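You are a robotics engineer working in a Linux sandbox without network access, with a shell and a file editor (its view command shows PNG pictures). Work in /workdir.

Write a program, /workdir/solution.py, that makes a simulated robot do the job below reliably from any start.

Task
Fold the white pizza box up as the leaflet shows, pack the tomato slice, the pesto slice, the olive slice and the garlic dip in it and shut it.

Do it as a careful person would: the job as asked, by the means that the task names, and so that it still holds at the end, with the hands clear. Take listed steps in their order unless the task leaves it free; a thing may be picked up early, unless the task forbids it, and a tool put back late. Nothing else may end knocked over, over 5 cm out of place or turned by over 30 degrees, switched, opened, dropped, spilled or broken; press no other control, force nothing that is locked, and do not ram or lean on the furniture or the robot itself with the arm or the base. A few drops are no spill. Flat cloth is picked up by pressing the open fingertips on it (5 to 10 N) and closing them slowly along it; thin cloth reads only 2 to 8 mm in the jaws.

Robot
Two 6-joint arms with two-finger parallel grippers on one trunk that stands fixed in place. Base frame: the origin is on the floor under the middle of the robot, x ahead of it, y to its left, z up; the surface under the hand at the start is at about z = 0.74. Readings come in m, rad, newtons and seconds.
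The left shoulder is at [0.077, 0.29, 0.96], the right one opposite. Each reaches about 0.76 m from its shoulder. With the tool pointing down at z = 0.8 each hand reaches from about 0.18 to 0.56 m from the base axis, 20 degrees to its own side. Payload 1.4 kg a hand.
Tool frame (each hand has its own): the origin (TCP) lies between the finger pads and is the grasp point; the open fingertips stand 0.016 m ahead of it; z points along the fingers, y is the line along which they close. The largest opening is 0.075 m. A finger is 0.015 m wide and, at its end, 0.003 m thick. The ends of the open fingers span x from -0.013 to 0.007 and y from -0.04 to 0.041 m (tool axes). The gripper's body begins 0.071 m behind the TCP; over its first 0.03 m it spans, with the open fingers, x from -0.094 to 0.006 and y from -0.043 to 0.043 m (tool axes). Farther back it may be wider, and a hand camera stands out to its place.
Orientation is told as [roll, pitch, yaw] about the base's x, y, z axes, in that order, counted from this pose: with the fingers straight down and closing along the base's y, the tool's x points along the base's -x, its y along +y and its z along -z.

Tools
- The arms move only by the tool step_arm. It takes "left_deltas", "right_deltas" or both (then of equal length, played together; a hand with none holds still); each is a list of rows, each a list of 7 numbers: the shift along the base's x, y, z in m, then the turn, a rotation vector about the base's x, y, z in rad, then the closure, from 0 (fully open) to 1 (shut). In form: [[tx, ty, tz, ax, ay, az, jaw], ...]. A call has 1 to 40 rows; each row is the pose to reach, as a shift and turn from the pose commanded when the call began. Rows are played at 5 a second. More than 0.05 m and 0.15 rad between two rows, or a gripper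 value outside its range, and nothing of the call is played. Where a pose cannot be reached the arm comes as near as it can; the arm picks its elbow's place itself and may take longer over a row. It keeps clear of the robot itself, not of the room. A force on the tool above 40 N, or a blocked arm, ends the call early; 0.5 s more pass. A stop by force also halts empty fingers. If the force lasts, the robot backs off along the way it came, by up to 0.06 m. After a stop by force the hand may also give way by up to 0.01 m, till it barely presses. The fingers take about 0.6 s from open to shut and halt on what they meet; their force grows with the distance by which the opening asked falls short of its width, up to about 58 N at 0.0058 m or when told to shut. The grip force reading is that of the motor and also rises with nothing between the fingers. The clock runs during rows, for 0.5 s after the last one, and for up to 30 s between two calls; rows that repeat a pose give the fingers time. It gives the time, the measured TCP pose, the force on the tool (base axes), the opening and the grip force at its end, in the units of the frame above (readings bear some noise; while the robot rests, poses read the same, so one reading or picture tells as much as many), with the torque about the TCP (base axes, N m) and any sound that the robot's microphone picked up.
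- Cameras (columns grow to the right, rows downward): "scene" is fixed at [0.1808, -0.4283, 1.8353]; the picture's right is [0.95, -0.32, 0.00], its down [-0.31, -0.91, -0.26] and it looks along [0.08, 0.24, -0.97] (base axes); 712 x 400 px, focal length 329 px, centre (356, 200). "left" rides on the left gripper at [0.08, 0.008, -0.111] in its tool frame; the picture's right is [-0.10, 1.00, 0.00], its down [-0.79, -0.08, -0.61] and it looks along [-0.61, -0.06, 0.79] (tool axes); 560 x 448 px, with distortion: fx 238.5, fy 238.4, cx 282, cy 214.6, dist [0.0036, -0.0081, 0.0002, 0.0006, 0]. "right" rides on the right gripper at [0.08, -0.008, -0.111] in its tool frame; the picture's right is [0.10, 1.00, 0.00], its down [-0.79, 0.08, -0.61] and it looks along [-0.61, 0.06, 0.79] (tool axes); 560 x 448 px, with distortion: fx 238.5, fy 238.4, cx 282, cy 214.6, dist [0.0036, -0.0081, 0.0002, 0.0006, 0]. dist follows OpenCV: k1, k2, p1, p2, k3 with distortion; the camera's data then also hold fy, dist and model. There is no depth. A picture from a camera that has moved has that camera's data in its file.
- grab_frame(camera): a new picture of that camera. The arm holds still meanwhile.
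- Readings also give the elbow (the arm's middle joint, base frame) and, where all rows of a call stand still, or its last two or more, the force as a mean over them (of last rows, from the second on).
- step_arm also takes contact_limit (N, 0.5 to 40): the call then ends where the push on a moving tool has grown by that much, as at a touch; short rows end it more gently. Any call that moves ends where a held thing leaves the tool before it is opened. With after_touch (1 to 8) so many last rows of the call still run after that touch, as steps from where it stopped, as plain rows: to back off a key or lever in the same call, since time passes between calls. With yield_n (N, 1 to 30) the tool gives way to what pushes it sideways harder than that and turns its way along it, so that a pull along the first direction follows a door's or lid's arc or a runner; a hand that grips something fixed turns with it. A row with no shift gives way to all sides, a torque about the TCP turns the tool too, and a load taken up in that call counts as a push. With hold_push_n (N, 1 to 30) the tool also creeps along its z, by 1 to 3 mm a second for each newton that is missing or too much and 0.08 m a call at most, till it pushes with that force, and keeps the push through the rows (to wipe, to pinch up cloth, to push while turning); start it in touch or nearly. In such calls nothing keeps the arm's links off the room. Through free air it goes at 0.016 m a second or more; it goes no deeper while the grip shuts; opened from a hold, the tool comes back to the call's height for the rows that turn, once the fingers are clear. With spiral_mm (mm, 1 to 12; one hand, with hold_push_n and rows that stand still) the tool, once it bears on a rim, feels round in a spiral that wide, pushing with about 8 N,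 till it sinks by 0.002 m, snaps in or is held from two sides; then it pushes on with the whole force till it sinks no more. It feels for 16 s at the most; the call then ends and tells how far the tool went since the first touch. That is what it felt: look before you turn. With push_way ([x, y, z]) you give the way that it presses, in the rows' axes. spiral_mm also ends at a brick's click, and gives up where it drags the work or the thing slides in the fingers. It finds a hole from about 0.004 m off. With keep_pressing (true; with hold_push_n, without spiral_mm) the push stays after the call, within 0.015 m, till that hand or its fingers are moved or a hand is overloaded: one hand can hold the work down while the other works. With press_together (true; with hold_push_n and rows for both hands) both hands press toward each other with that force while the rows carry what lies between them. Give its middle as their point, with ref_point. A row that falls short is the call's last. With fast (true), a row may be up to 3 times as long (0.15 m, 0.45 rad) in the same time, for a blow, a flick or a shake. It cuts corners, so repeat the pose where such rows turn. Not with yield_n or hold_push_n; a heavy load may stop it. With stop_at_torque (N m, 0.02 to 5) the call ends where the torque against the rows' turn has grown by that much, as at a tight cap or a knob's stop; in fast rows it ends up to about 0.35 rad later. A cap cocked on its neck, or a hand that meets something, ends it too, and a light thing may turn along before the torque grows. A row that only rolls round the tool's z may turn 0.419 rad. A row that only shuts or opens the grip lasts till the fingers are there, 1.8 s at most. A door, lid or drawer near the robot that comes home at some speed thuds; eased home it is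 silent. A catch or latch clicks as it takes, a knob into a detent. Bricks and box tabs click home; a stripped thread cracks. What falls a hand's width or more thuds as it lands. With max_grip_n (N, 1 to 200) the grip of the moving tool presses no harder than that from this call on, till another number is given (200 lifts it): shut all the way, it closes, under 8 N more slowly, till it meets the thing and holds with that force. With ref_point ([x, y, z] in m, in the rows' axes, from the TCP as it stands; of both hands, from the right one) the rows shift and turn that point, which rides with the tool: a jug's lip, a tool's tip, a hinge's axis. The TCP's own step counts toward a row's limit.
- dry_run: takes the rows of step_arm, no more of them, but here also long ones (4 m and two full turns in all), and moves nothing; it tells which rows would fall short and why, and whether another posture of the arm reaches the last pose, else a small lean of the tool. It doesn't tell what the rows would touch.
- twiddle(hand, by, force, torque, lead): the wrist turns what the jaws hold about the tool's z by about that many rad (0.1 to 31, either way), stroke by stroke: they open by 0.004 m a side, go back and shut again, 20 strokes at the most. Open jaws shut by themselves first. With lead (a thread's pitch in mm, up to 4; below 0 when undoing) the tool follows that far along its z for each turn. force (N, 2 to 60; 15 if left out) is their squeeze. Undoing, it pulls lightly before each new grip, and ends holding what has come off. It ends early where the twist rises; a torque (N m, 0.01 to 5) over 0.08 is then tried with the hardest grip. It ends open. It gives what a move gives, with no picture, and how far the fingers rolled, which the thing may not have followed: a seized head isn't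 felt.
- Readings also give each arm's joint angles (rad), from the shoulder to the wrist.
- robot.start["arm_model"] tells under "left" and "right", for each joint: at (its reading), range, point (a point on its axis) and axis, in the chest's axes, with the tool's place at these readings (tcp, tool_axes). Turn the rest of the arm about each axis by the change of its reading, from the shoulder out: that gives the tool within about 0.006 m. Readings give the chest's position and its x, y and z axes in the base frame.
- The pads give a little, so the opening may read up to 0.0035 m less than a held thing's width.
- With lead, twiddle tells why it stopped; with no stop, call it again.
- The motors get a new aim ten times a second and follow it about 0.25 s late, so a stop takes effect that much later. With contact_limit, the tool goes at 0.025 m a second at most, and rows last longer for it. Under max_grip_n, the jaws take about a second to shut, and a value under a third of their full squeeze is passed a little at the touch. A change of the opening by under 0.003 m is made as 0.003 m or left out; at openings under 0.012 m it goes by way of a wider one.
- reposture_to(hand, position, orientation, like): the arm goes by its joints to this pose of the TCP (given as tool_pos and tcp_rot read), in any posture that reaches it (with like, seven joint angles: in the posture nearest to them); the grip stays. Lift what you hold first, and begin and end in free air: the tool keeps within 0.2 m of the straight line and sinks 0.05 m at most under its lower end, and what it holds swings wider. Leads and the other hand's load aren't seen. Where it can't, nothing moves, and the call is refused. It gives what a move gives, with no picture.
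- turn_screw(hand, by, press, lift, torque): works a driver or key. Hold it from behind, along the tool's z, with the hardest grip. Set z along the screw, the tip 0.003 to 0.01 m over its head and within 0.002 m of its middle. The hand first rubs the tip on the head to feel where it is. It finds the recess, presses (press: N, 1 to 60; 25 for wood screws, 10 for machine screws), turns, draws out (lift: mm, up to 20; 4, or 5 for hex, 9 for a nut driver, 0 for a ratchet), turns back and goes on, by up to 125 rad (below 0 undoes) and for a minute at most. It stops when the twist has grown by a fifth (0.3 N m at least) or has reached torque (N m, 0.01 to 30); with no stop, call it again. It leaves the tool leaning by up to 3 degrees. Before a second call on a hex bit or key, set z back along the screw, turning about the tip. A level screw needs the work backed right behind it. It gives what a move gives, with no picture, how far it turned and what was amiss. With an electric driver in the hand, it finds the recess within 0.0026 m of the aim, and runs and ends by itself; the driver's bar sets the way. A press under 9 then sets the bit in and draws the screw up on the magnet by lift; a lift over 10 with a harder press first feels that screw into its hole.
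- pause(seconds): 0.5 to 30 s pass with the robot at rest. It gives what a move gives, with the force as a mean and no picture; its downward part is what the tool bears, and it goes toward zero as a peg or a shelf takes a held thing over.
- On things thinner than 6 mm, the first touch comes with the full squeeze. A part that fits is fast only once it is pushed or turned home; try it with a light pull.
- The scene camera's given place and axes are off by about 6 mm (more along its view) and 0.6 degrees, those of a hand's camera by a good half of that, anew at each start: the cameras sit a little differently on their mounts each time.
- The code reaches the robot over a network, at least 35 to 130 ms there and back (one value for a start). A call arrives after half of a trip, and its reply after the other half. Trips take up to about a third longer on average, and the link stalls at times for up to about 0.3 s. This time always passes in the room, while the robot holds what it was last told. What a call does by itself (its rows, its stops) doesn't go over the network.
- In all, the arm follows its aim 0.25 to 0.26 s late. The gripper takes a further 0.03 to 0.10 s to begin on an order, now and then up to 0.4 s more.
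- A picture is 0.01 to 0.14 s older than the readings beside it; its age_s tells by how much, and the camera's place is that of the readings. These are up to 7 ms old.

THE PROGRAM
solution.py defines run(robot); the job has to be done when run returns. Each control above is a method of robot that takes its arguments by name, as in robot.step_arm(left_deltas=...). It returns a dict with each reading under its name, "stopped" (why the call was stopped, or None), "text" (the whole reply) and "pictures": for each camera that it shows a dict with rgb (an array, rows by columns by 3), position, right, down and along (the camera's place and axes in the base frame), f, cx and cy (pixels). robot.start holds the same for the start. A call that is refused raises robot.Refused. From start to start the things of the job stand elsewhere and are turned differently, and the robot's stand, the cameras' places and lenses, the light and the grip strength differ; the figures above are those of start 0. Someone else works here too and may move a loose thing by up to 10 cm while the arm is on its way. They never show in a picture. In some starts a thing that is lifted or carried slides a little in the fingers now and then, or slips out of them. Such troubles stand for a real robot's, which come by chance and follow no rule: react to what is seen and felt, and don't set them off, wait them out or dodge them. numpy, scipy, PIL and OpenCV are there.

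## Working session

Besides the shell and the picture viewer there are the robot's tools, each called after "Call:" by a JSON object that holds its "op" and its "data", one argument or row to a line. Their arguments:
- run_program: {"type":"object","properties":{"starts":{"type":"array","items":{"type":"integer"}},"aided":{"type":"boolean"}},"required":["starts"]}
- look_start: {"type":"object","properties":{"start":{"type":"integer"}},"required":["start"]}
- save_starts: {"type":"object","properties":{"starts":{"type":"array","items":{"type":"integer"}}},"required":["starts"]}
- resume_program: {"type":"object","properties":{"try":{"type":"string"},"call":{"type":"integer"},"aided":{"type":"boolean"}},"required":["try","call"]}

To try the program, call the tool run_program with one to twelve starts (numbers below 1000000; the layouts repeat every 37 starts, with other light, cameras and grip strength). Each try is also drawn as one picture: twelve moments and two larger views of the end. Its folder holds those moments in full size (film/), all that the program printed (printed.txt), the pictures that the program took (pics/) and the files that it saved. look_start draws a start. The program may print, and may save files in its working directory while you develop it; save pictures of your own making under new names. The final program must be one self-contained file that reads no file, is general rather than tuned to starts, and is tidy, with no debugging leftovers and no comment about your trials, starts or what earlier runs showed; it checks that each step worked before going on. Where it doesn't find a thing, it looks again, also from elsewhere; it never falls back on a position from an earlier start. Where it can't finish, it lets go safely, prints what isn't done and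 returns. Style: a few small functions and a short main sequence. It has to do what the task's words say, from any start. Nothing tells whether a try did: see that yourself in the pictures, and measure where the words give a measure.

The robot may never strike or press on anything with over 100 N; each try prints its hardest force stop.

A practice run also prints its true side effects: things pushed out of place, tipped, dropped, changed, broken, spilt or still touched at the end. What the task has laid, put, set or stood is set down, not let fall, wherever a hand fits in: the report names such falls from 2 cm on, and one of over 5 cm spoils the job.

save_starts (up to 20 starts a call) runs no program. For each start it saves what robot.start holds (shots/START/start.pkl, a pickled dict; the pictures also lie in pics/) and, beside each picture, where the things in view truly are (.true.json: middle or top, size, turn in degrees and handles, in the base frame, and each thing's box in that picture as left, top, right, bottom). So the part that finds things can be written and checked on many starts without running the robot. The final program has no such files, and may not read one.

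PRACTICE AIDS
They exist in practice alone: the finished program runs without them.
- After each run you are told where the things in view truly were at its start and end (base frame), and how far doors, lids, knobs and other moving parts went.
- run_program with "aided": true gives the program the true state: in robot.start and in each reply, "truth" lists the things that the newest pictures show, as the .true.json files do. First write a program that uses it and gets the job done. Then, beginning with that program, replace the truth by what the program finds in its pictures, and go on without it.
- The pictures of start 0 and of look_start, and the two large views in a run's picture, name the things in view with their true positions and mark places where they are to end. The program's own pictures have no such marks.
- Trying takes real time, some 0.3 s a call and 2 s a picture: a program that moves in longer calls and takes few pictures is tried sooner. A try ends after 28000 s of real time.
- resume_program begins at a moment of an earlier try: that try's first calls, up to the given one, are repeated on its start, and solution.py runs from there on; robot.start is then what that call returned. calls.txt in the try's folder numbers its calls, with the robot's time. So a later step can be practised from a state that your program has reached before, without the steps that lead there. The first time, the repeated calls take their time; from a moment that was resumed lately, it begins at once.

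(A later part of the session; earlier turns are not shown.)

View /workdir/v/sc6.png

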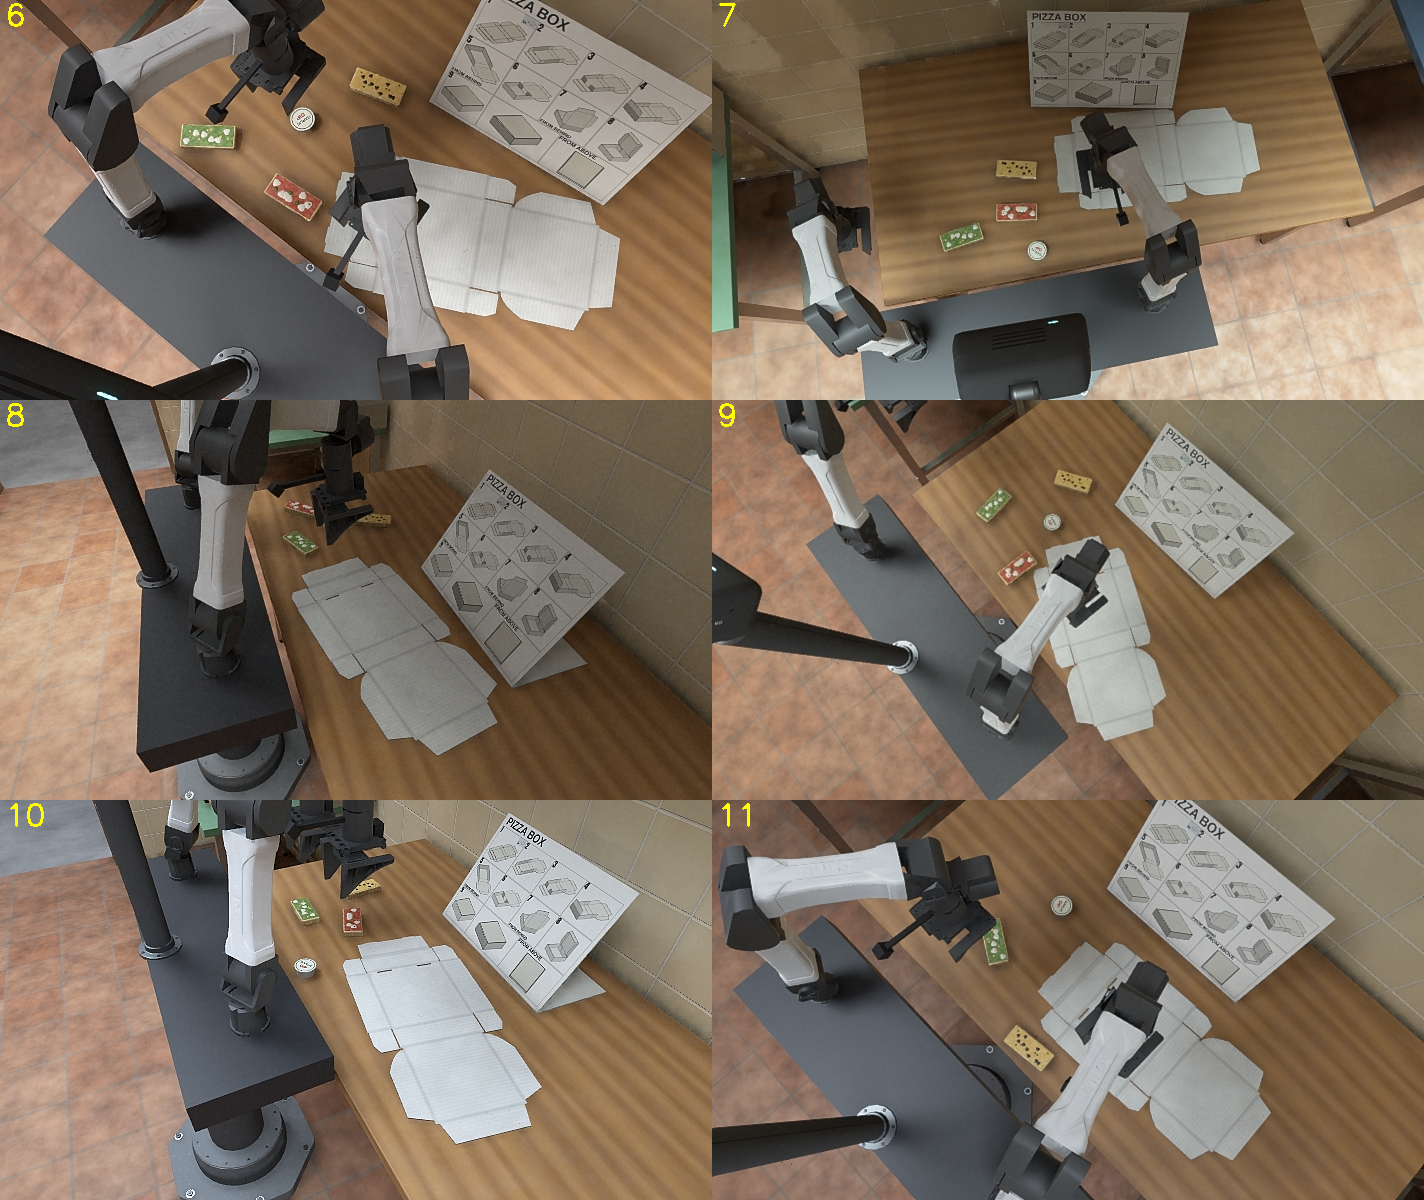

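View /workdir/v/sc12.png

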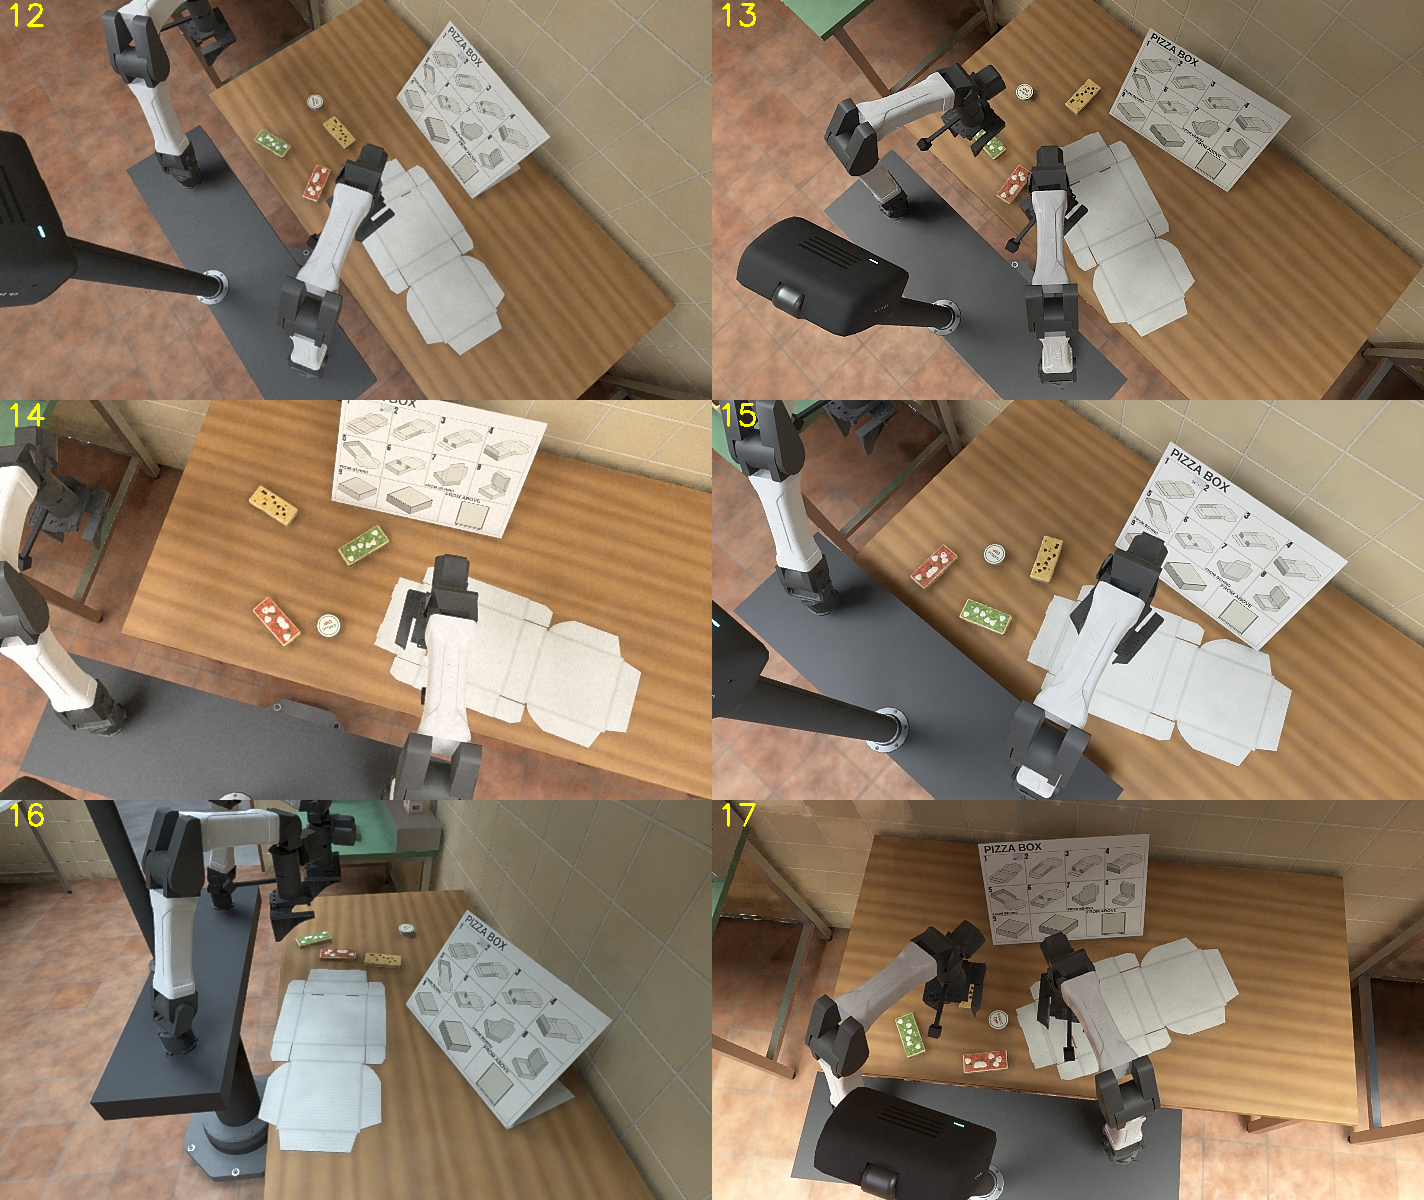

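```bash
cd /workdir; cat > base.py <<'EOF'
import numpy as np, cv2
from scipy.spatial.transform import Rotation as Rot
DOWN = np.diag([-1.0, 1.0, -1.0])
def rot_of(rpy): return Rot.from_euler('xyz', rpy).as_matrix() @ DOWN
def rpy_of(R): return Rot.from_matrix(R @ DOWN.T).as_euler('xyz')
def ray(p,u,v):
    d=np.array(p['along'])+(u-p['cx'])/p['f']*np.array(p['right'])+(v-p['cy'])/p['f']*np.array(p['down'])
    return d
def hit(p,u,v,z):
    d=ray(p,u,v); o=np.array(p['position']); return o+d*(z-o[2])/d[2]
EOF
python3 -c "
from base import *
import pickle
d=pickle.load(open('shots/0/start.pkl','rb'));p=d['pictures']['scene']
for u,v in [(551,459),(760,792)]: print(hit(p,250+u/3.2,v/3.2,0.74))
for z in (0.9,0.95,1.0):
  for u,v in [(749,267),(1034,666)]: print(hit(p,250+u/3.2,v/3.2,z))
"
cat > solution.py <<'EOF'
import numpy as np, cv2
from scipy.spatial.transform import Rotation as Rot
DOWN = np.diag([-1.0, 1.0, -1.0])
def rot_of(rpy): return Rot.from_euler('xyz', rpy).as_matrix() @ DOWN
def run(robot):
    print(robot.start.get('truth'))
    print([a for a in dir(robot) if not a.startswith('__')])
    cmd={h:[np.array(robot.start[h+'_tool_pos']),rot_of(robot.start[h+'_tcp_rot'])] for h in ('left','right')}
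    def go(h,p,rpy,jaw=0):
        p0,R0=cmd[h]; R=rot_of(rpy); dp=np.array(p)-p0; rv=Rot.from_matrix(R@R0.T).as_rotvec()
        n=int(max(np.linalg.norm(dp)/0.04,np.linalg.norm(rv)/0.12))+1
        rows=[list(dp*(i+1)/n)+list(rv*(i+1)/n)+[jaw] for i in range(n)]
        r=robot.step_arm(**{h+'_deltas':rows}); cmd[h]=[np.array(p),R]
        print(p,rpy,r['text'],list(r['pictures'].keys()), r.keys())
        return r
    go('left',[0.3,0.4,1.05],[0,0,0])
    for p,rpy in [([0.50,-0.12,0.97],[0,0.3,0]),([0.52,-0.22,0.97],[0,0.3,0]),([0.52,-0.32,0.97],[0,0.3,0]),([0.5,-0.2,0.92],[0,0.3,0]),([0.55,-0.2,1.02],[0,0.2,0]),([0.55,-0.1,1.02],[0,0.2,0]),([0.55,-0.3,1.02],[0,0.2,0])]:
        go('right',p,rpy); r=robot.grab_frame(camera='right')
    print(r['text'])
    r=robot.grab_frame(camera='scene')
    print(r.get('truth'))
EOF
```

```text
[ 0.5709915  -0.02839364  0.74      ]
[ 0.63583808 -0.44697079  0.74      ]
[0.78353782 0.0445452  0.9       ]
[ 0.85470055 -0.42088172  0.9       ]
[0.75131619 0.01926747 0.95      ]
[ 0.81867465 -0.42127829  0.95      ]
[ 0.71909456 -0.00601026  1.        ]
[ 0.78264875 -0.42167486  1.        ]
```

```bash
cd /workdir; python3 - <<'EOF'
s=open('solution.py').read()
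a=s.index("    for p,rpy in"); b=s.index("        go('right',p")
s=s[:a]+"""    L=[]
    for (x,z) in [(0.61,0.875),(0.66,0.94),(0.70,0.99)]:
        for y in (-0.10,-0.21,-0.32): L.append(([x-0.155*(y+0.24),y,z],[0,-0.7,0.15]))
    L+=[([0.42,-0.15,0.92],[0,0,0]),([0.36,-0.28,0.92],[0,0,0]),([0.30,-0.48,0.92],[0,0,0]),([0.35,-0.5,1.1],[0,0,-0.8])]
    for p,rpy in L:
"""+s[b:]
open('solution.py','w').write(s)
EOF
```

```text
(no output)
```

Call:
{"op": "run_program", "data": {
  "starts": [0],
  "aided": true
}}

```text
start 0: the program ran to its end; ended at 22 s after 28 calls; force stops 0; side effects: none; picture: runs/002_start0/film.png
truly, at the start (base frame, m): white pizza box middle [0.356, -0.254, 0.741], turned 155.0 degrees; tomato slice middle [0.229, 0.033, 0.749], turned -2.0 degrees; white pizza box inside top [0.355, -0.255, 0.743], turned 155.0 degrees; pesto slice middle [0.22, 0.25, 0.749], turned 89.0 degrees; olive slice middle [0.483, 0.071, 0.749], turned -144.0 degrees; garlic dip middle [0.345, 0.232, 0.751], turned -24.0 degrees; white pizza box right front ear middle [0.3, -0.093, 0.741], turned to -0.0 degrees (shut 90.0, open 0.0); white pizza box right side middle [0.249, -0.205, 0.741], turned to 0.0 degrees (shut 90.0, open 0.0); white pizza box front wall middle [0.407, -0.142, 0.741], turned to -0.0 degrees (shut 90.0, open 0.0); white pizza box wall top middle [0.42, -0.115, 0.741], turned to -0.0 degrees (shut 90.0, open 0.0); white pizza box inner wall middle [0.432, -0.088, 0.741], turned to -0.0 degrees (shut 90.0, open 0.0); white pizza box right back ear middle [0.197, -0.316, 0.741], turned to 0.0 degrees (shut 90.0, open 0.0); white pizza box back wall middle [0.304, -0.366, 0.741], turned to -0.0 degrees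 (shut 90.0, open 0.0); white pizza box left front ear middle [0.514, -0.192, 0.741], turned to -0.0 degrees (shut 90.0, open 0.0); white pizza box left side middle [0.463, -0.303, 0.741], turned to 0.0 degrees (shut 90.0, open 0.0); white pizza box left back ear middle [0.412, -0.415, 0.741], turned to 0.0 degrees (shut 90.0, open 0.0)
truly, at the end (base frame, m): white pizza box middle [0.356, -0.254, 0.741], turned 155.0 degrees; tomato slice middle [0.229, 0.033, 0.749], turned -2.0 degrees; white pizza box inside top [0.355, -0.255, 0.743], turned 155.0 degrees; pesto slice middle [0.22, 0.25, 0.749], turned 89.0 degrees; olive slice middle [0.483, 0.071, 0.749], turned -144.0 degrees; garlic dip middle [0.345, 0.232, 0.751], turned -24.0 degrees; white pizza box lid middle [0.255, -0.473, 0.741], turned to 0.0 degrees (shut 90.0, open 0.0); white pizza box left lid wing middle [0.352, -0.521, 0.741], turned to 0.0 degrees (shut 90.0, open 0.0); white pizza box back wall middle [0.304, -0.366, 0.741], turned to -0.0 degrees (shut 90.0, open 0.0); white pizza box left back ear middle [0.412, -0.415, 0.741], turned to 0.0 degrees (shut 90.0, open 0.0); white pizza box lid flap middle [0.208, -0.576, 0.741], turned to 0.0 degrees (shut 90.0, open 0.0); white pizza box right lid wing middle [0.156, -0.431, 0.741], turned to 0.0 degrees (shut 90.0, open 0.0); white pizza box left side middle [0.463, -0.303, 0.741], turned to 0.0 degrees (shut 90.0, open 0.0); white pizza box right side middle [0.249, -0.205, 0.741], turned to 0.0 degrees (shut 90.0, open 0.0); white pizza box front wall middle [0.407, -0.142, 0.741], turned to -0.0 degrees (shut 90.0, open 0.0); white pizza box left front ear middle [0.514, -0.192, 0.741], turned to -0.0 degrees (shut 90.0, open 0.0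)
truly, parts that move: white pizza box right front ear turns from 90 (shut) to 0 (open) degrees: -0 at the start, -0 to -0 on the way, -0 at the end; white pizza box right side turns from 90 (shut) to 0 (open) degrees: 0 at the start, 0 to 0 on the way, 0 at the end; white pizza box front wall turns from 90 (shut) to 0 (open) degrees: -0 at the start, -0 to -0 on the way, -0 at the end; white pizza box wall top turns from 90 (shut) to 0 (open) degrees: -0 at the start, -0 to -0 on the way, -0 at the end; white pizza box inner wall turns from 90 (shut) to 0 (open) degrees: -0 at the start, -0 to -0 on the way, -0 at the end; white pizza box right back ear turns from 90 (shut) to 0 (open) degrees: 0 at the start, 0 to 0 on the way, 0 at the end; white pizza box back wall turns from 90 (shut) to 0 (open) degrees: -0 at the start, -0 to -0 on the way, -0 at the end; white pizza box left front ear turns from 90 (shut) to 0 (open) degrees: -0 at the start, -0 to -0 on the way, -0 at the end
, 'centre': [0.22, 0.25, 0.749], 'size': [0.05, 0.115, 0.018], 'yaw': 89.0, 'tilt': 0, 'foot_top_z': [0.74, 0.758]}, {'name': 'olive slice', 'centre': [0.483, 0.071, 0.749], 'size': [0.05, 0.115, 0.018], 'yaw': -144.0, 'tilt': 0, 'foot_top_z': [0.74, 0.758]}, {'name': 'garlic dip', 'centre': [0.345, 0.232, 0.751], 'size': [0.051, 0.051, 0.022], 'yaw': -24.0, 'tilt': 0, 'foot_top_z': [0.74, 0.762]}, {'name': 'white pizza box lid', 'centre': [0.255, -0.473, 0.741], 'moves': 'turns', 'axis': [-0.91, 0.42, 0.0], 'pivot': [0.293, -0.39, 0.741], 'now': 0.0, 'shut_open': [90.0, 0.0]}, {'name': 'white pizza box left lid wing', 'centre': [0.352, -0.521, 0.741], 'handles': [[0.361, -0.539, 0.741]], 'moves': 'turns', 'axis': [-0.42, -0.91, 0.0], 'pivot': [0.334, -0.51, 0.741], 'now': 0.0, 'shut_open':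 [90.0, 0.0]}, {'name': 'white pizza box back wall', 'centre': [0.304, -0.366, 0.741], 'moves': 'turns', 'axis': [-0.91, 0.42, 0.0], 'pivot': [0.316, -0.342, 0.741], 'now': -0.0, 'shut_open': [90.0, 0.0]}, {'name': 'white pizza box left back ear', 'centre': [0.412, -0.415, 0.741], 'handles': [[0.393, -0.431, 0.741]], 'moves': 'turns', 'axis': [-0.91, 0.42, 0.0], 'pivot': [0.425, -0.388, 0.741], 'now': 0.0, 'shut_open': [90.0, 0.0]}, {'name': 'white pizza box lid flap', 'centre': [0.208, -0.576, 0.741], 'handles': [[0.201, -0.59, 0.741]], 'moves': 'turns', 'axis': [-0.91, 0.42, 0.0], 'pivot': [0.217, -0.556, 0.741], 'now': 0.0, 'shut_open': [90.0, 0.0]}, {'name': 'white pizza box right lid wing', 'centre': [0.156, -0.431, 0.741], 'handles': [[0.136, -0.436, 0.741]], 'moves': 'turns', 'axis': [0.42, 0.91, 0.0], 'pivot': [0.176, -0.437, 0.741], 'now': 0.0, 'shut_open': [90.0, 0.0]}, {'name': 'white pizza box left side', 'centre': [0.463, -0.303, 0.741], 'moves': 'turns', 'axis': [-0.42, -0.91, 0.0], 'pivot': [0.439, -0.292, 0.741], 'now': 0.0, 'shut_open': [90.0, 0.0]}, {'name': 'white pizza box right side', 'centre': [0.249, -0.205, 0.741], 'moves': 'turns', 'axis': [0.42, 0.91, 0.0], 'pivot': [0.273, -0.216, 0.741], 'now': 0.0, 'shut_open': [90.0, 0.0]}, {'name': 'white pizza box front wall', 'centre': [0.407, -0.142, 0.741], 'moves': 'turns', 'axis': [0.91, -0.42, 0.0], 'pivot': [0.396, -0.166, 0.741], 'now': -0.0, 'shut_open': [90.0, 0.0]}, {'name': 'white pizza box left front ear', 'centre': [0.514, -0.192, 0.741], 'handles': [[0.514, -0.167, 0.741]], 'moves': 'turns', 'axis': [0.91, -0.42, 0.0], 'pivot': [0.503, -0.219, 0.741], 'now': -0.0, 'shut_open': [90.0, 0.0]}]
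```

```bash
cd /workdir; ls -R runs/002_start0 | head -80; cat runs/002_start0/calls.txt | head -8; cut -c1-600 runs/002_start0/printed.txt | sed -n 2,45p
```

```text
runs/002_start0:
calls.txt
film
film.png
pics
printed.txt
solution.py

runs/002_start0/film:
00_0s.png
01_5s.png
02_5s.png
03_11s.png
04_11s.png
05_16s.png
06_16s.png
07_22s.png
08_22s.png
09_22s.png
10_22s.png
11_22s.png

runs/002_start0/pics:
000_left.json
000_left.png
000_right.json
000_right.png
000_scene.json
000_scene.png
003_right.json
003_right.png
006_right.json
006_right.png
008_right.json
008_right.png
010_right.json
010_right.png
012_right.json
012_right.png
015_right.json
015_right.png
017_right.json
017_right.png
019_right.json
019_right.png
021_right.json
021_right.png
024_right.json
024_right.png
026_right.json
026_right.png
028_right.json
028_right.png
031_right.json
031_right.png
032_scene.json
032_scene.png
1 2.0 s step_arm
2 4.1 s step_arm
3 4.2 s grab_frame
4 5.4 s step_arm
5 5.4 s grab_frame
6 6.6 s step_arm
7 6.7 s grab_frame
8 8.5 s step_arm
['Refused', '_answer', '_n', 'start']
[0.3, 0.4, 1.05] [0, 0, 0] time: 2.0
left_tool_pos: [0.3005, 0.3449, 1.0344]
left_tcp_rot: [0.005, -0.003, 0.0]
left_force: [-1.5, 0.3, -0.7]
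left_torque: [0.02, -0.02, -0.01]
left_finger_gap: 0.075
left_grip_force: 0.1
left_joint angles: [-0.155, 0.075, 0.0, 1.529, 1.531, 1.574, -0.154]
left_elbow: [0.0991, 0.306, 1.2229]
left hand out of reach, approached as far as the arm can: row 7 (row 7: joint 4 at its end (1 is at the shoulder); short by 0.024 m and 0.0 rad)
right_tool_pos: [0.2967, -0.1531, 0.9779]
right_tcp_rot: [0.001, 0.0, 0.001]
right_force: [0.1, -0.2, 0.8]
right_torque: [0.02, 0.03, -0.04]
right_finger_gap: 0.075
right_grip_force: 0.2
right_joint angles: [0.482, 0.169, 0.0, 1.649, 1.321, 1.569, 0.48]
right_elbow: [0.1171, -0.27, 1.2198]
left joints allow a turn about the tool's z of: [1.92, -2.269]
chest position: [-0.0, 0.0, 0.9599]
chest axes: [[1.0, 0.0, 0.0], [0.0, 1.0, 0.0], [0.0, 0.0, 1.0]] [] dict_keys(['stopped', 'text', 'time', 'left_tool_pos', 'left_tcp_rot', 'left_force', 'left_torque', 'left_finger_gap', 'left_grip_force', 'left_joint angles', 'left_elbow', 'left hand out of reach, approached as far as the arm can', 'right_tool_pos', 'right_tcp_rot', 'right_force', 'right_torque', 'right_finger_gap', 'right_grip_force', 'right_joint angles', 'right_elbow', "left joints allow a turn about the tool's z of", 'chest position', 'chest axes', 'truth', 'pictures'])
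[0.5883, -0.1, 0.875] [0, -0.7, 0.15] time: 4.1
left_tool_pos: [0.3005, 0.3449, 1.0344]
left_tcp_rot: [0.005, -0.005, 0.0]
left_force: [-1.0, 0.0, -1.0]
left_torque: [0.02, 0.03, -0.01]
left_finger_gap: 0.075
left_grip_force: 0.0
left_joint angles: [-0.155, 0.075, 0.0, 1.529, 1.531, 1.574, -0.154]
left_elbow: [0.0991, 0.306, 1.2229]
right_tool_pos: [0.588, -0.0971, 0.8764]
right_tcp_rot: [0.002, -0.694, 0.15]
right_force: [-3.8, -1.3, 0.3]
right_torque: [0.03, 0.0, -0.01]
right_finger_gap: 0.075
right_grip_force: 0.0
right_joint angles: [0.398, 0.768, 0.0, 1.283, 0.41, 1.726, 0.192]
right_elbow: [0.2481, -0.2209, 1.15]
right joints allow a turn about the tool's z of: [1.92, -2.269]
chest position: [-0.0, 0.0, 0.9599]
chest axes: [[1.0, 0.0, 0.0], [0.0, 1.0, 0.0], [0.0, 0.0, 1.0]] [] dict_keys(['stopped', 'text', 'time', 'left_tool_pos', 'left_tcp_rot', 'left_force', 'left_torque', 'left_finger_gap', 'left_grip_force', 'left_joint angles', 'left_elbow', 'right_tool_pos', 'right_tcp_rot', 'right_force', 'right_torque', 'right_finger_gap', 'right_grip_force', 'right_joint angles', 'right_elbow', "right joints allow a turn about the tool's z of", 'chest position', 'chest axes', 'truth', 'pictures'])
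[0.6053499999999999, -0.21, 0.875] [0, -0.7, 0.15] time: 5.4
left_tool_pos: [0.3006, 0.3449, 1.0345]
```

```bash
cd /workdir; cat > mont.py <<'EOF'
import sys,cv2,numpy as np
out=sys.argv[1]; cols=int(sys.argv[2]); sc=float(sys.argv[3]); fs=sys.argv[4:]
ims=[]
for f in fs:
    im=cv2.imread(f); im=cv2.resize(im,None,fx=sc,fy=sc,interpolation=cv2.INTER_CUBIC if sc>1 else cv2.INTER_AREA)
    cv2.putText(im,f.split('/')[-1],(3,14),0,0.5,(0,0,255),1); ims.append(im)
H=max(i.shape[0] for i in ims);W=max(i.shape[1] for i in ims)
rows=(len(ims)+cols-1)//cols
M=np.zeros((rows*H,cols*W,3),np.uint8)
for k,i in enumerate(ims): M[k//cols*H:k//cols*H+i.shape[0],k%cols*W:k%cols*W+i.shape[1]]=i
cv2.imwrite(out,M)
EOF
python3 -c "
import cv2,numpy as np
ims=[cv2.rotate(cv2.imread(f'runs/002_start0/pics/{n:03d}_right.png')[:260],cv2.ROTATE_180) for n in (17,19,21,10,12,15,3,6,8)]
cv2.imwrite('v/a.png',np.vstack([np.hstack(ims[i:i+3]) for i in (0,3,6)]))
"
```

```text
(no output)
```

View /workdir/v/a.png

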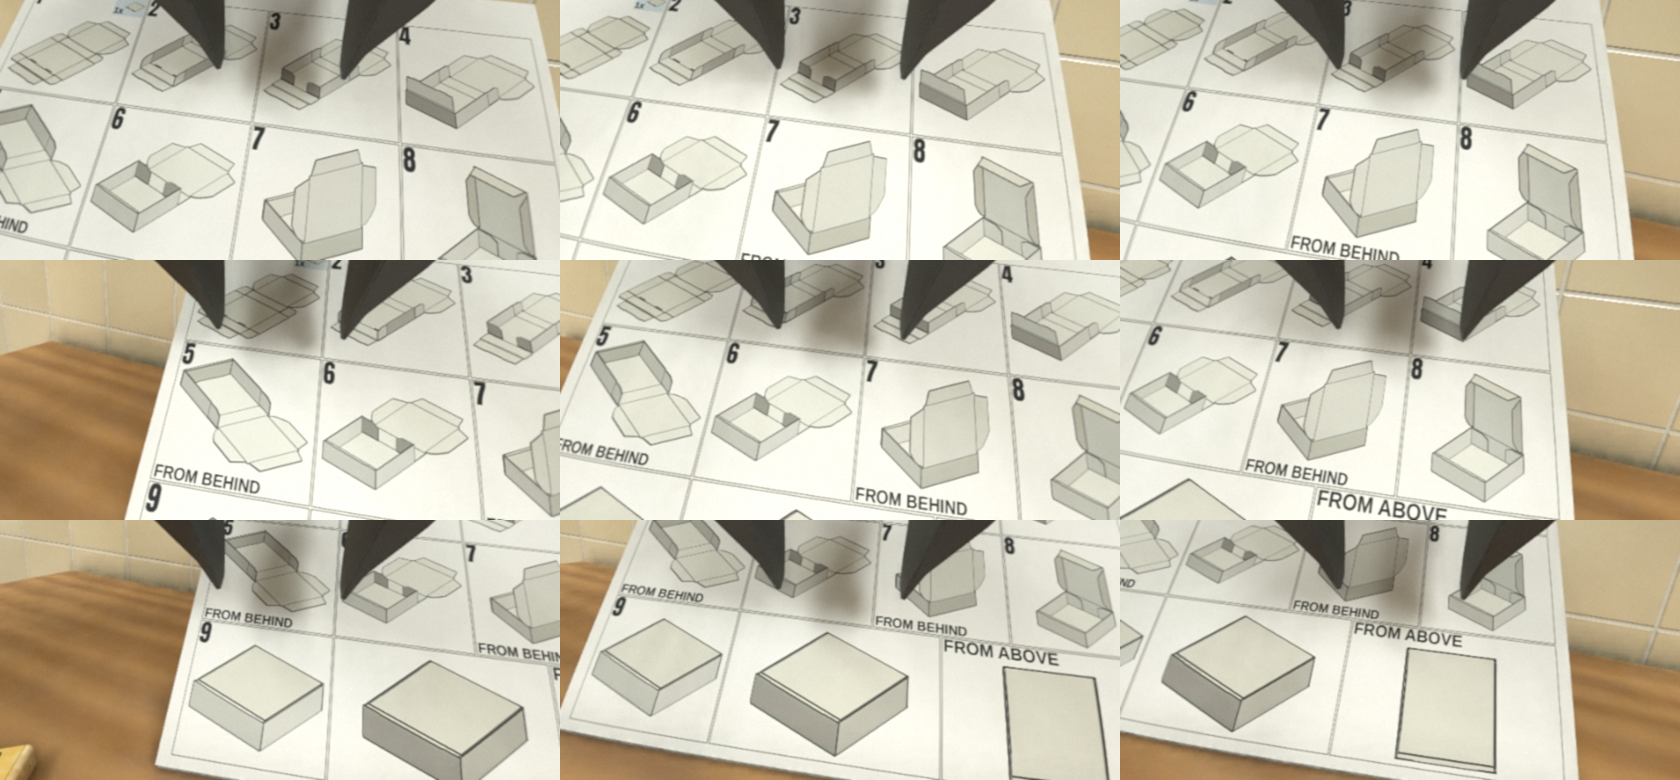

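```bash
cd /workdir; python3 -c "
import cv2,numpy as np
a=cv2.imread('v/a.png')
c=[a[0:130,1190:1320],a[0:130,780:910],a[20:150,400:530],a[345:475,180:310],a[385:515,320:450],a[135:265,1315:1445],a[370:500,1415:1545],a[630:760,750:880]]
c=[cv2.resize(i,None,fx=3.2,fy=3.2,interpolation=cv2.INTER_CUBIC) for i in c]
cv2.imwrite('v/b.png',np.vstack([np.hstack(c[:4]),np.hstack(c[4:])]))
"; python3 mont.py v/c.png 2 1.3 runs/002_start0/pics/0{24,26,28,31}_right.png
```

```text
(no output)
```

View /workdir/v/b.png

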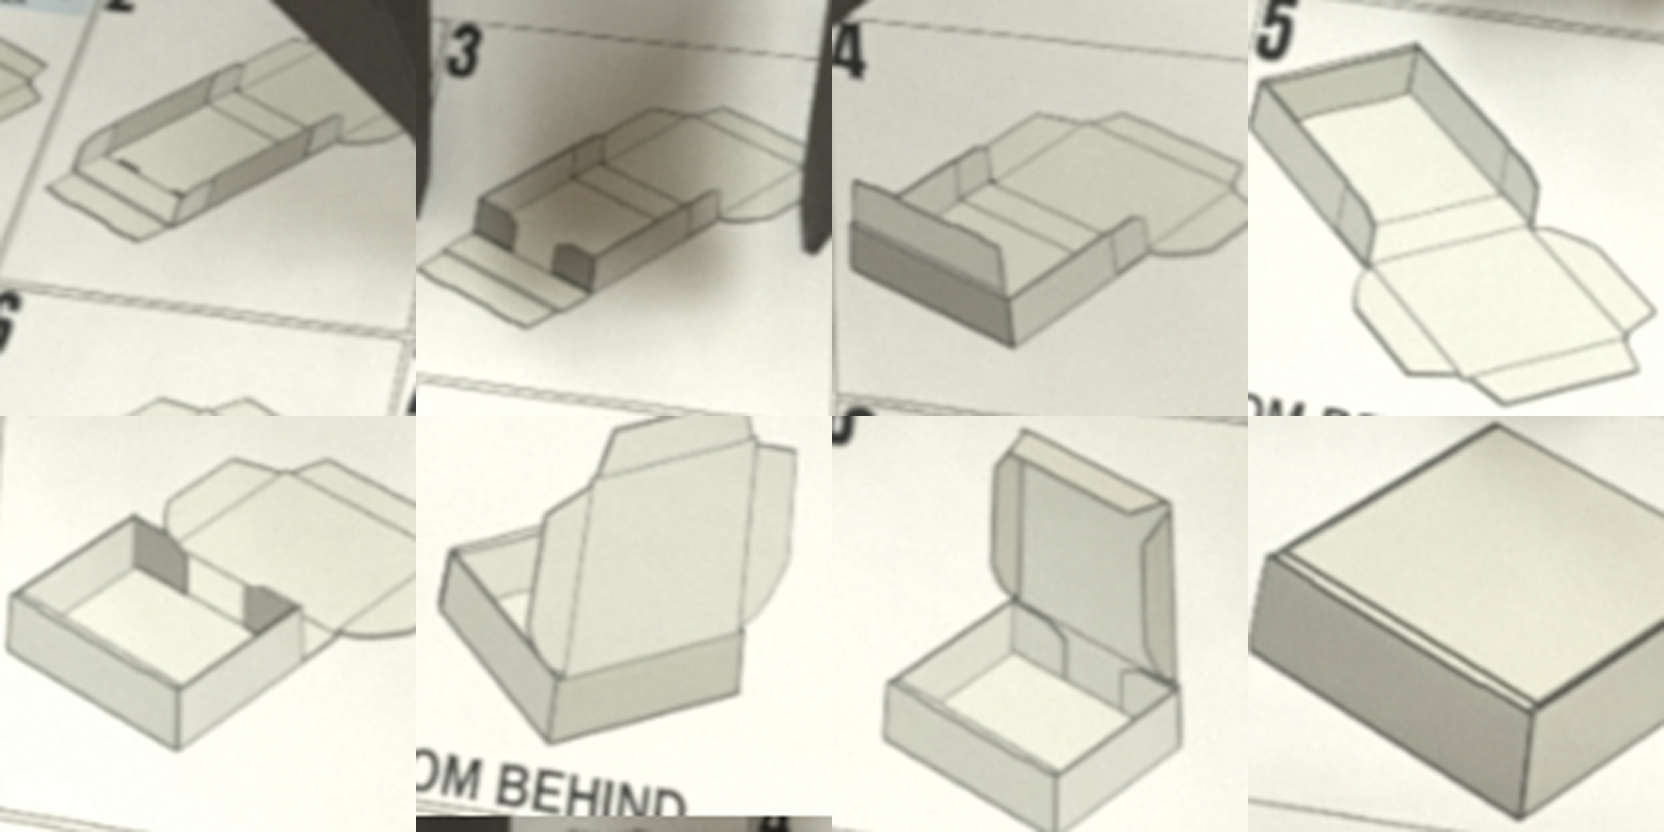

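View /workdir/v/c.png

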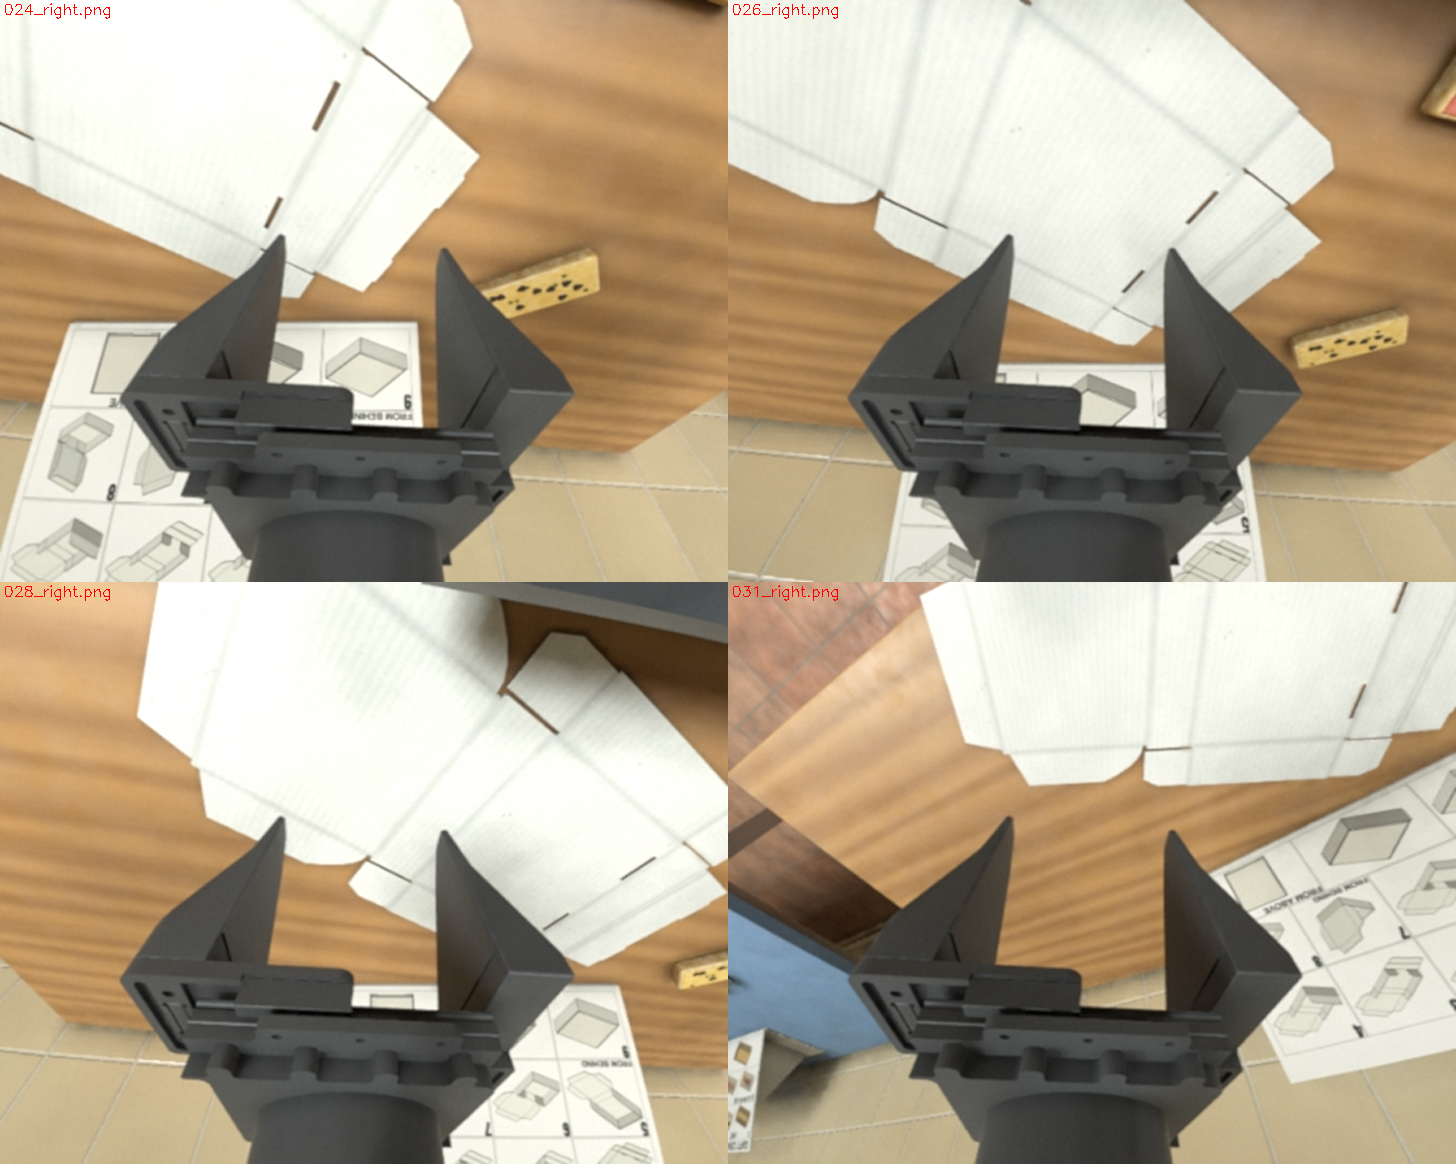

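View /workdir/runs/002_start0/film.png

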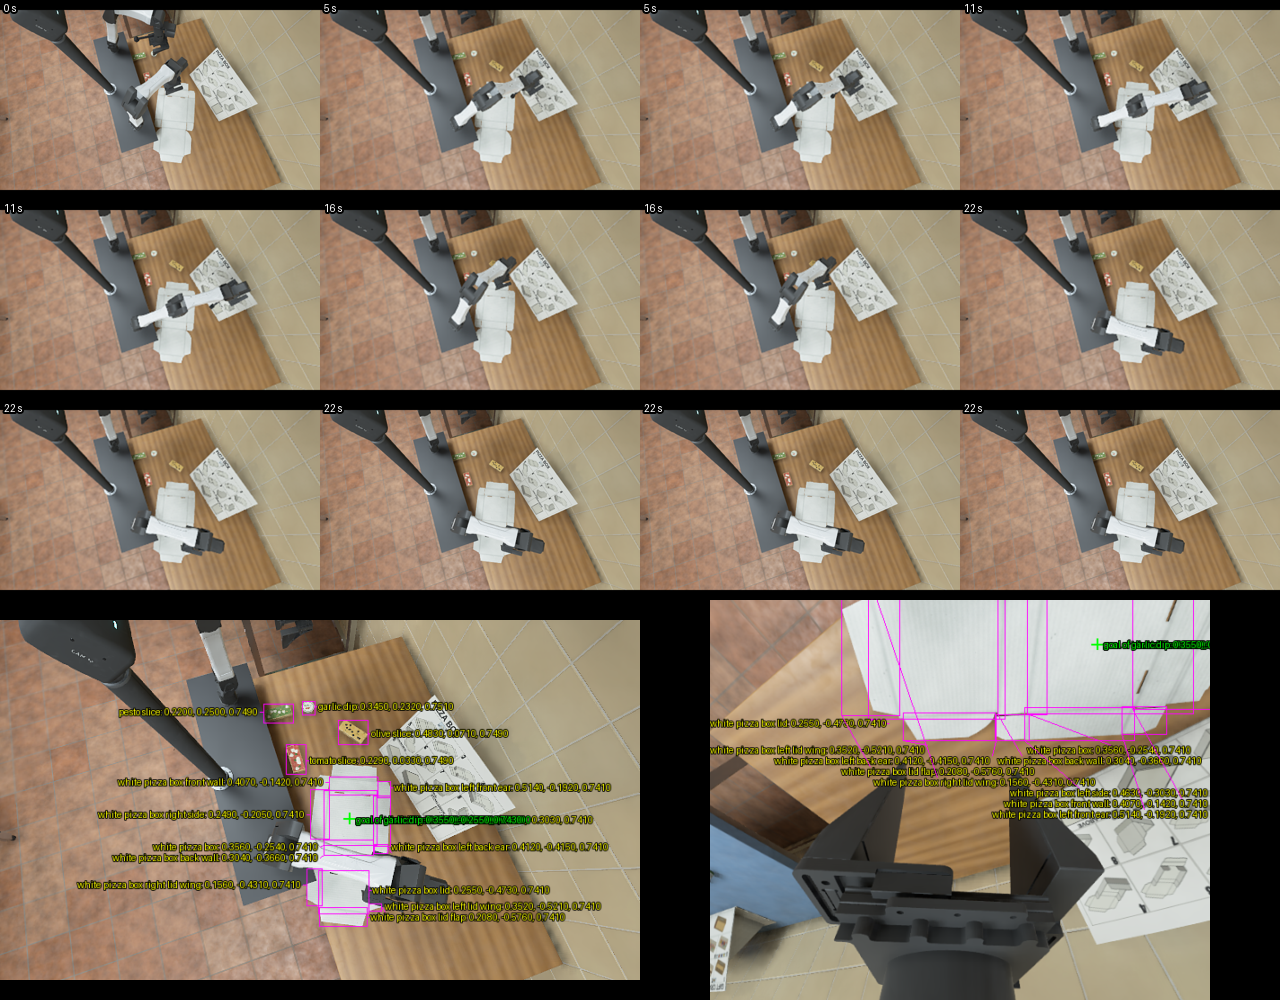

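```bash
cd /workdir; cat > geo0.py <<'EOF'
import json,pickle,numpy as np,cv2
from collections import defaultdict
acc=defaultdict(list)
imgs=[]
for s in range(20):
    T={}
    for c in ('scene','left','right'):
        for t in json.load(open(f'shots/{s}/pics/000_{c}.true.json'))['things']: T[t['name']]=t
    b=T['white pizza box']; a=np.radians(b['yaw']-180); R=np.array([[np.cos(a),-np.sin(a)],[np.sin(a),np.cos(a)]]); c=np.array(b['centre'][:2])
    for n,t in T.items():
        if 'white' in n:
            for k in ('centre','pivot','top'):
                if k in t: acc[n,k].append((np.array(t[k][:2])-c)@R)
            if 'handles' in t: acc[n,'h'].append((np.array(t['handles'][0][:2])-c)@R)
for k in sorted(acc): print(k,len(acc[k]),np.round(1000*np.mean(acc[k],0),1))
EOF
python3 geo0.py
cat > rect.py <<'EOF'
import json,cv2,numpy as np
def load(f):
    p=json.load(open(f+'.json')); p['rgb']=cv2.imread(f+'.png')[:,:,::-1].copy(); return p
def project(p,P):
    d=P-np.array(p['position']); z=d@np.array(p['along']); x=d@np.array(p['right'])/z; y=d@np.array(p['down'])/z
    if 'dist' in p:
        k1,k2,p1,p2,k3=p['dist']; r2=np.minimum(x*x+y*y,4); g=1+k1*r2+k2*r2*r2+k3*r2**3
        x,y=x*g+2*p1*x*y+p2*(r2+2*x*x), y*g+p1*(r2+2*y*y)+2*p2*x*y
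    return np.stack([p['cx']+p['f']*x,p['cy']+p.get('fy',p['f'])*y],-1)
def rect(p,c,yaw,z,xr,yr,res):
    X,Y=np.meshgrid(np.arange(xr[1],xr[0],-res),np.arange(yr[1],yr[0],-res),indexing='ij')
    P=np.stack([c[0]+X*np.cos(yaw)-Y*np.sin(yaw),c[1]+X*np.sin(yaw)+Y*np.cos(yaw),X*0+z],-1)
    uv=project(p,P).astype(np.float32)
    return cv2.remap(p['rgb'],uv[...,0],uv[...,1],cv2.INTER_CUBIC)
EOF
python3 -c "
from rect import *
o=[]
for n in ('032_scene','024_right','028_right'):
    p=load('runs/002_start0/pics/'+n)
    im=rect(p,[0.356,-0.254],np.radians(-25),0.743,(-0.16,0.16) if n[1]=='3' else (-0.16,0.16),(-0.4,0.24),0.0005)
    for x in range(-150,160,50): cv2.line(im,(0,int((160-x)*2)),(20,int((160-x)*2)),(255,0,0)); cv2.putText(im,str(x),(22,int((160-x)*2)),0,0.4,(255,0,0))
    for y in range(-400,240,50): cv2.line(im,(int((240-y)*2),0),(int((240-y)*2),20),(255,0,0)); cv2.putText(im,str(y),(int((240-y)*2),30),0,0.4,(255,0,0))
    o.append(im)
cv2.imwrite('v/a.png',np.vstack(o)[:,:,::-1])
"
```

```text
('white pizza box', 'centre') 20 [0. 0.]
('white pizza box back wall', 'centre') 20 [  -0.2 -123.4]
('white pizza box back wall', 'pivot') 20 [ -0.2 -96.5]
('white pizza box front wall', 'centre') 20 [  0.2 123.4]
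('white pizza box front wall', 'pivot') 20 [ 0.2 96.7]
('white pizza box inner wall', 'centre') 19 [  0.3 182.6]
('white pizza box inner wall', 'h') 19 [  0.4 200.7]
('white pizza box inner wall', 'pivot') 19 [  0.2 156.5]
('white pizza box inside', 'top') 19 [-0.2 -1.5]
('white pizza box left back ear', 'centre') 14 [ 117.8 -122.8]
('white pizza box left back ear', 'h') 14 [ 107.2 -145.3]
('white pizza box left back ear', 'pivot') 14 [118.5 -93.4]
('white pizza box left front ear', 'centre') 15 [118.3 122.3]
('white pizza box left front ear', 'h') 15 [107.7 145. ]
('white pizza box left front ear', 'pivot') 15 [119.   92.9]
('white pizza box left side', 'centre') 20 [118.2  -0.2]
('white pizza box left side', 'pivot') 20 [91.5 -0.1]
('white pizza box lid', 'centre') 4 [  -0.6 -241.4]
('white pizza box lid', 'pivot') 4 [  -0.6 -149.6]
('white pizza box right back ear', 'centre') 20 [-118.2 -122.4]
('white pizza box right back ear', 'h') 20 [-113.9 -144.9]
('white pizza box right back ear', 'pivot') 20 [-119.  -93.]
('white pizza box right front ear', 'centre') 20 [-117.9  122.7]
('white pizza box right front ear', 'h') 20 [-113.6  145.5]
('white pizza box right front ear', 'pivot') 20 [-118.6   93.3]
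('white pizza box right lid wing', 'centre') 9 [-107.7 -244.8]
('white pizza box right lid wing', 'h') 9 [-123.8 -257.1]
('white pizza box right lid wing', 'pivot') 9 [ -86.8 -241.4]
('white pizza box right side', 'centre') 20 [-118.2    0.2]
('white pizza box right side', 'pivot') 20 [-91.5   0.1]
('white pizza box wall top', 'centre') 20 [  0.2 153.3]
('white pizza box wall top', 'pivot') 20 [  0.2 149.5]
```

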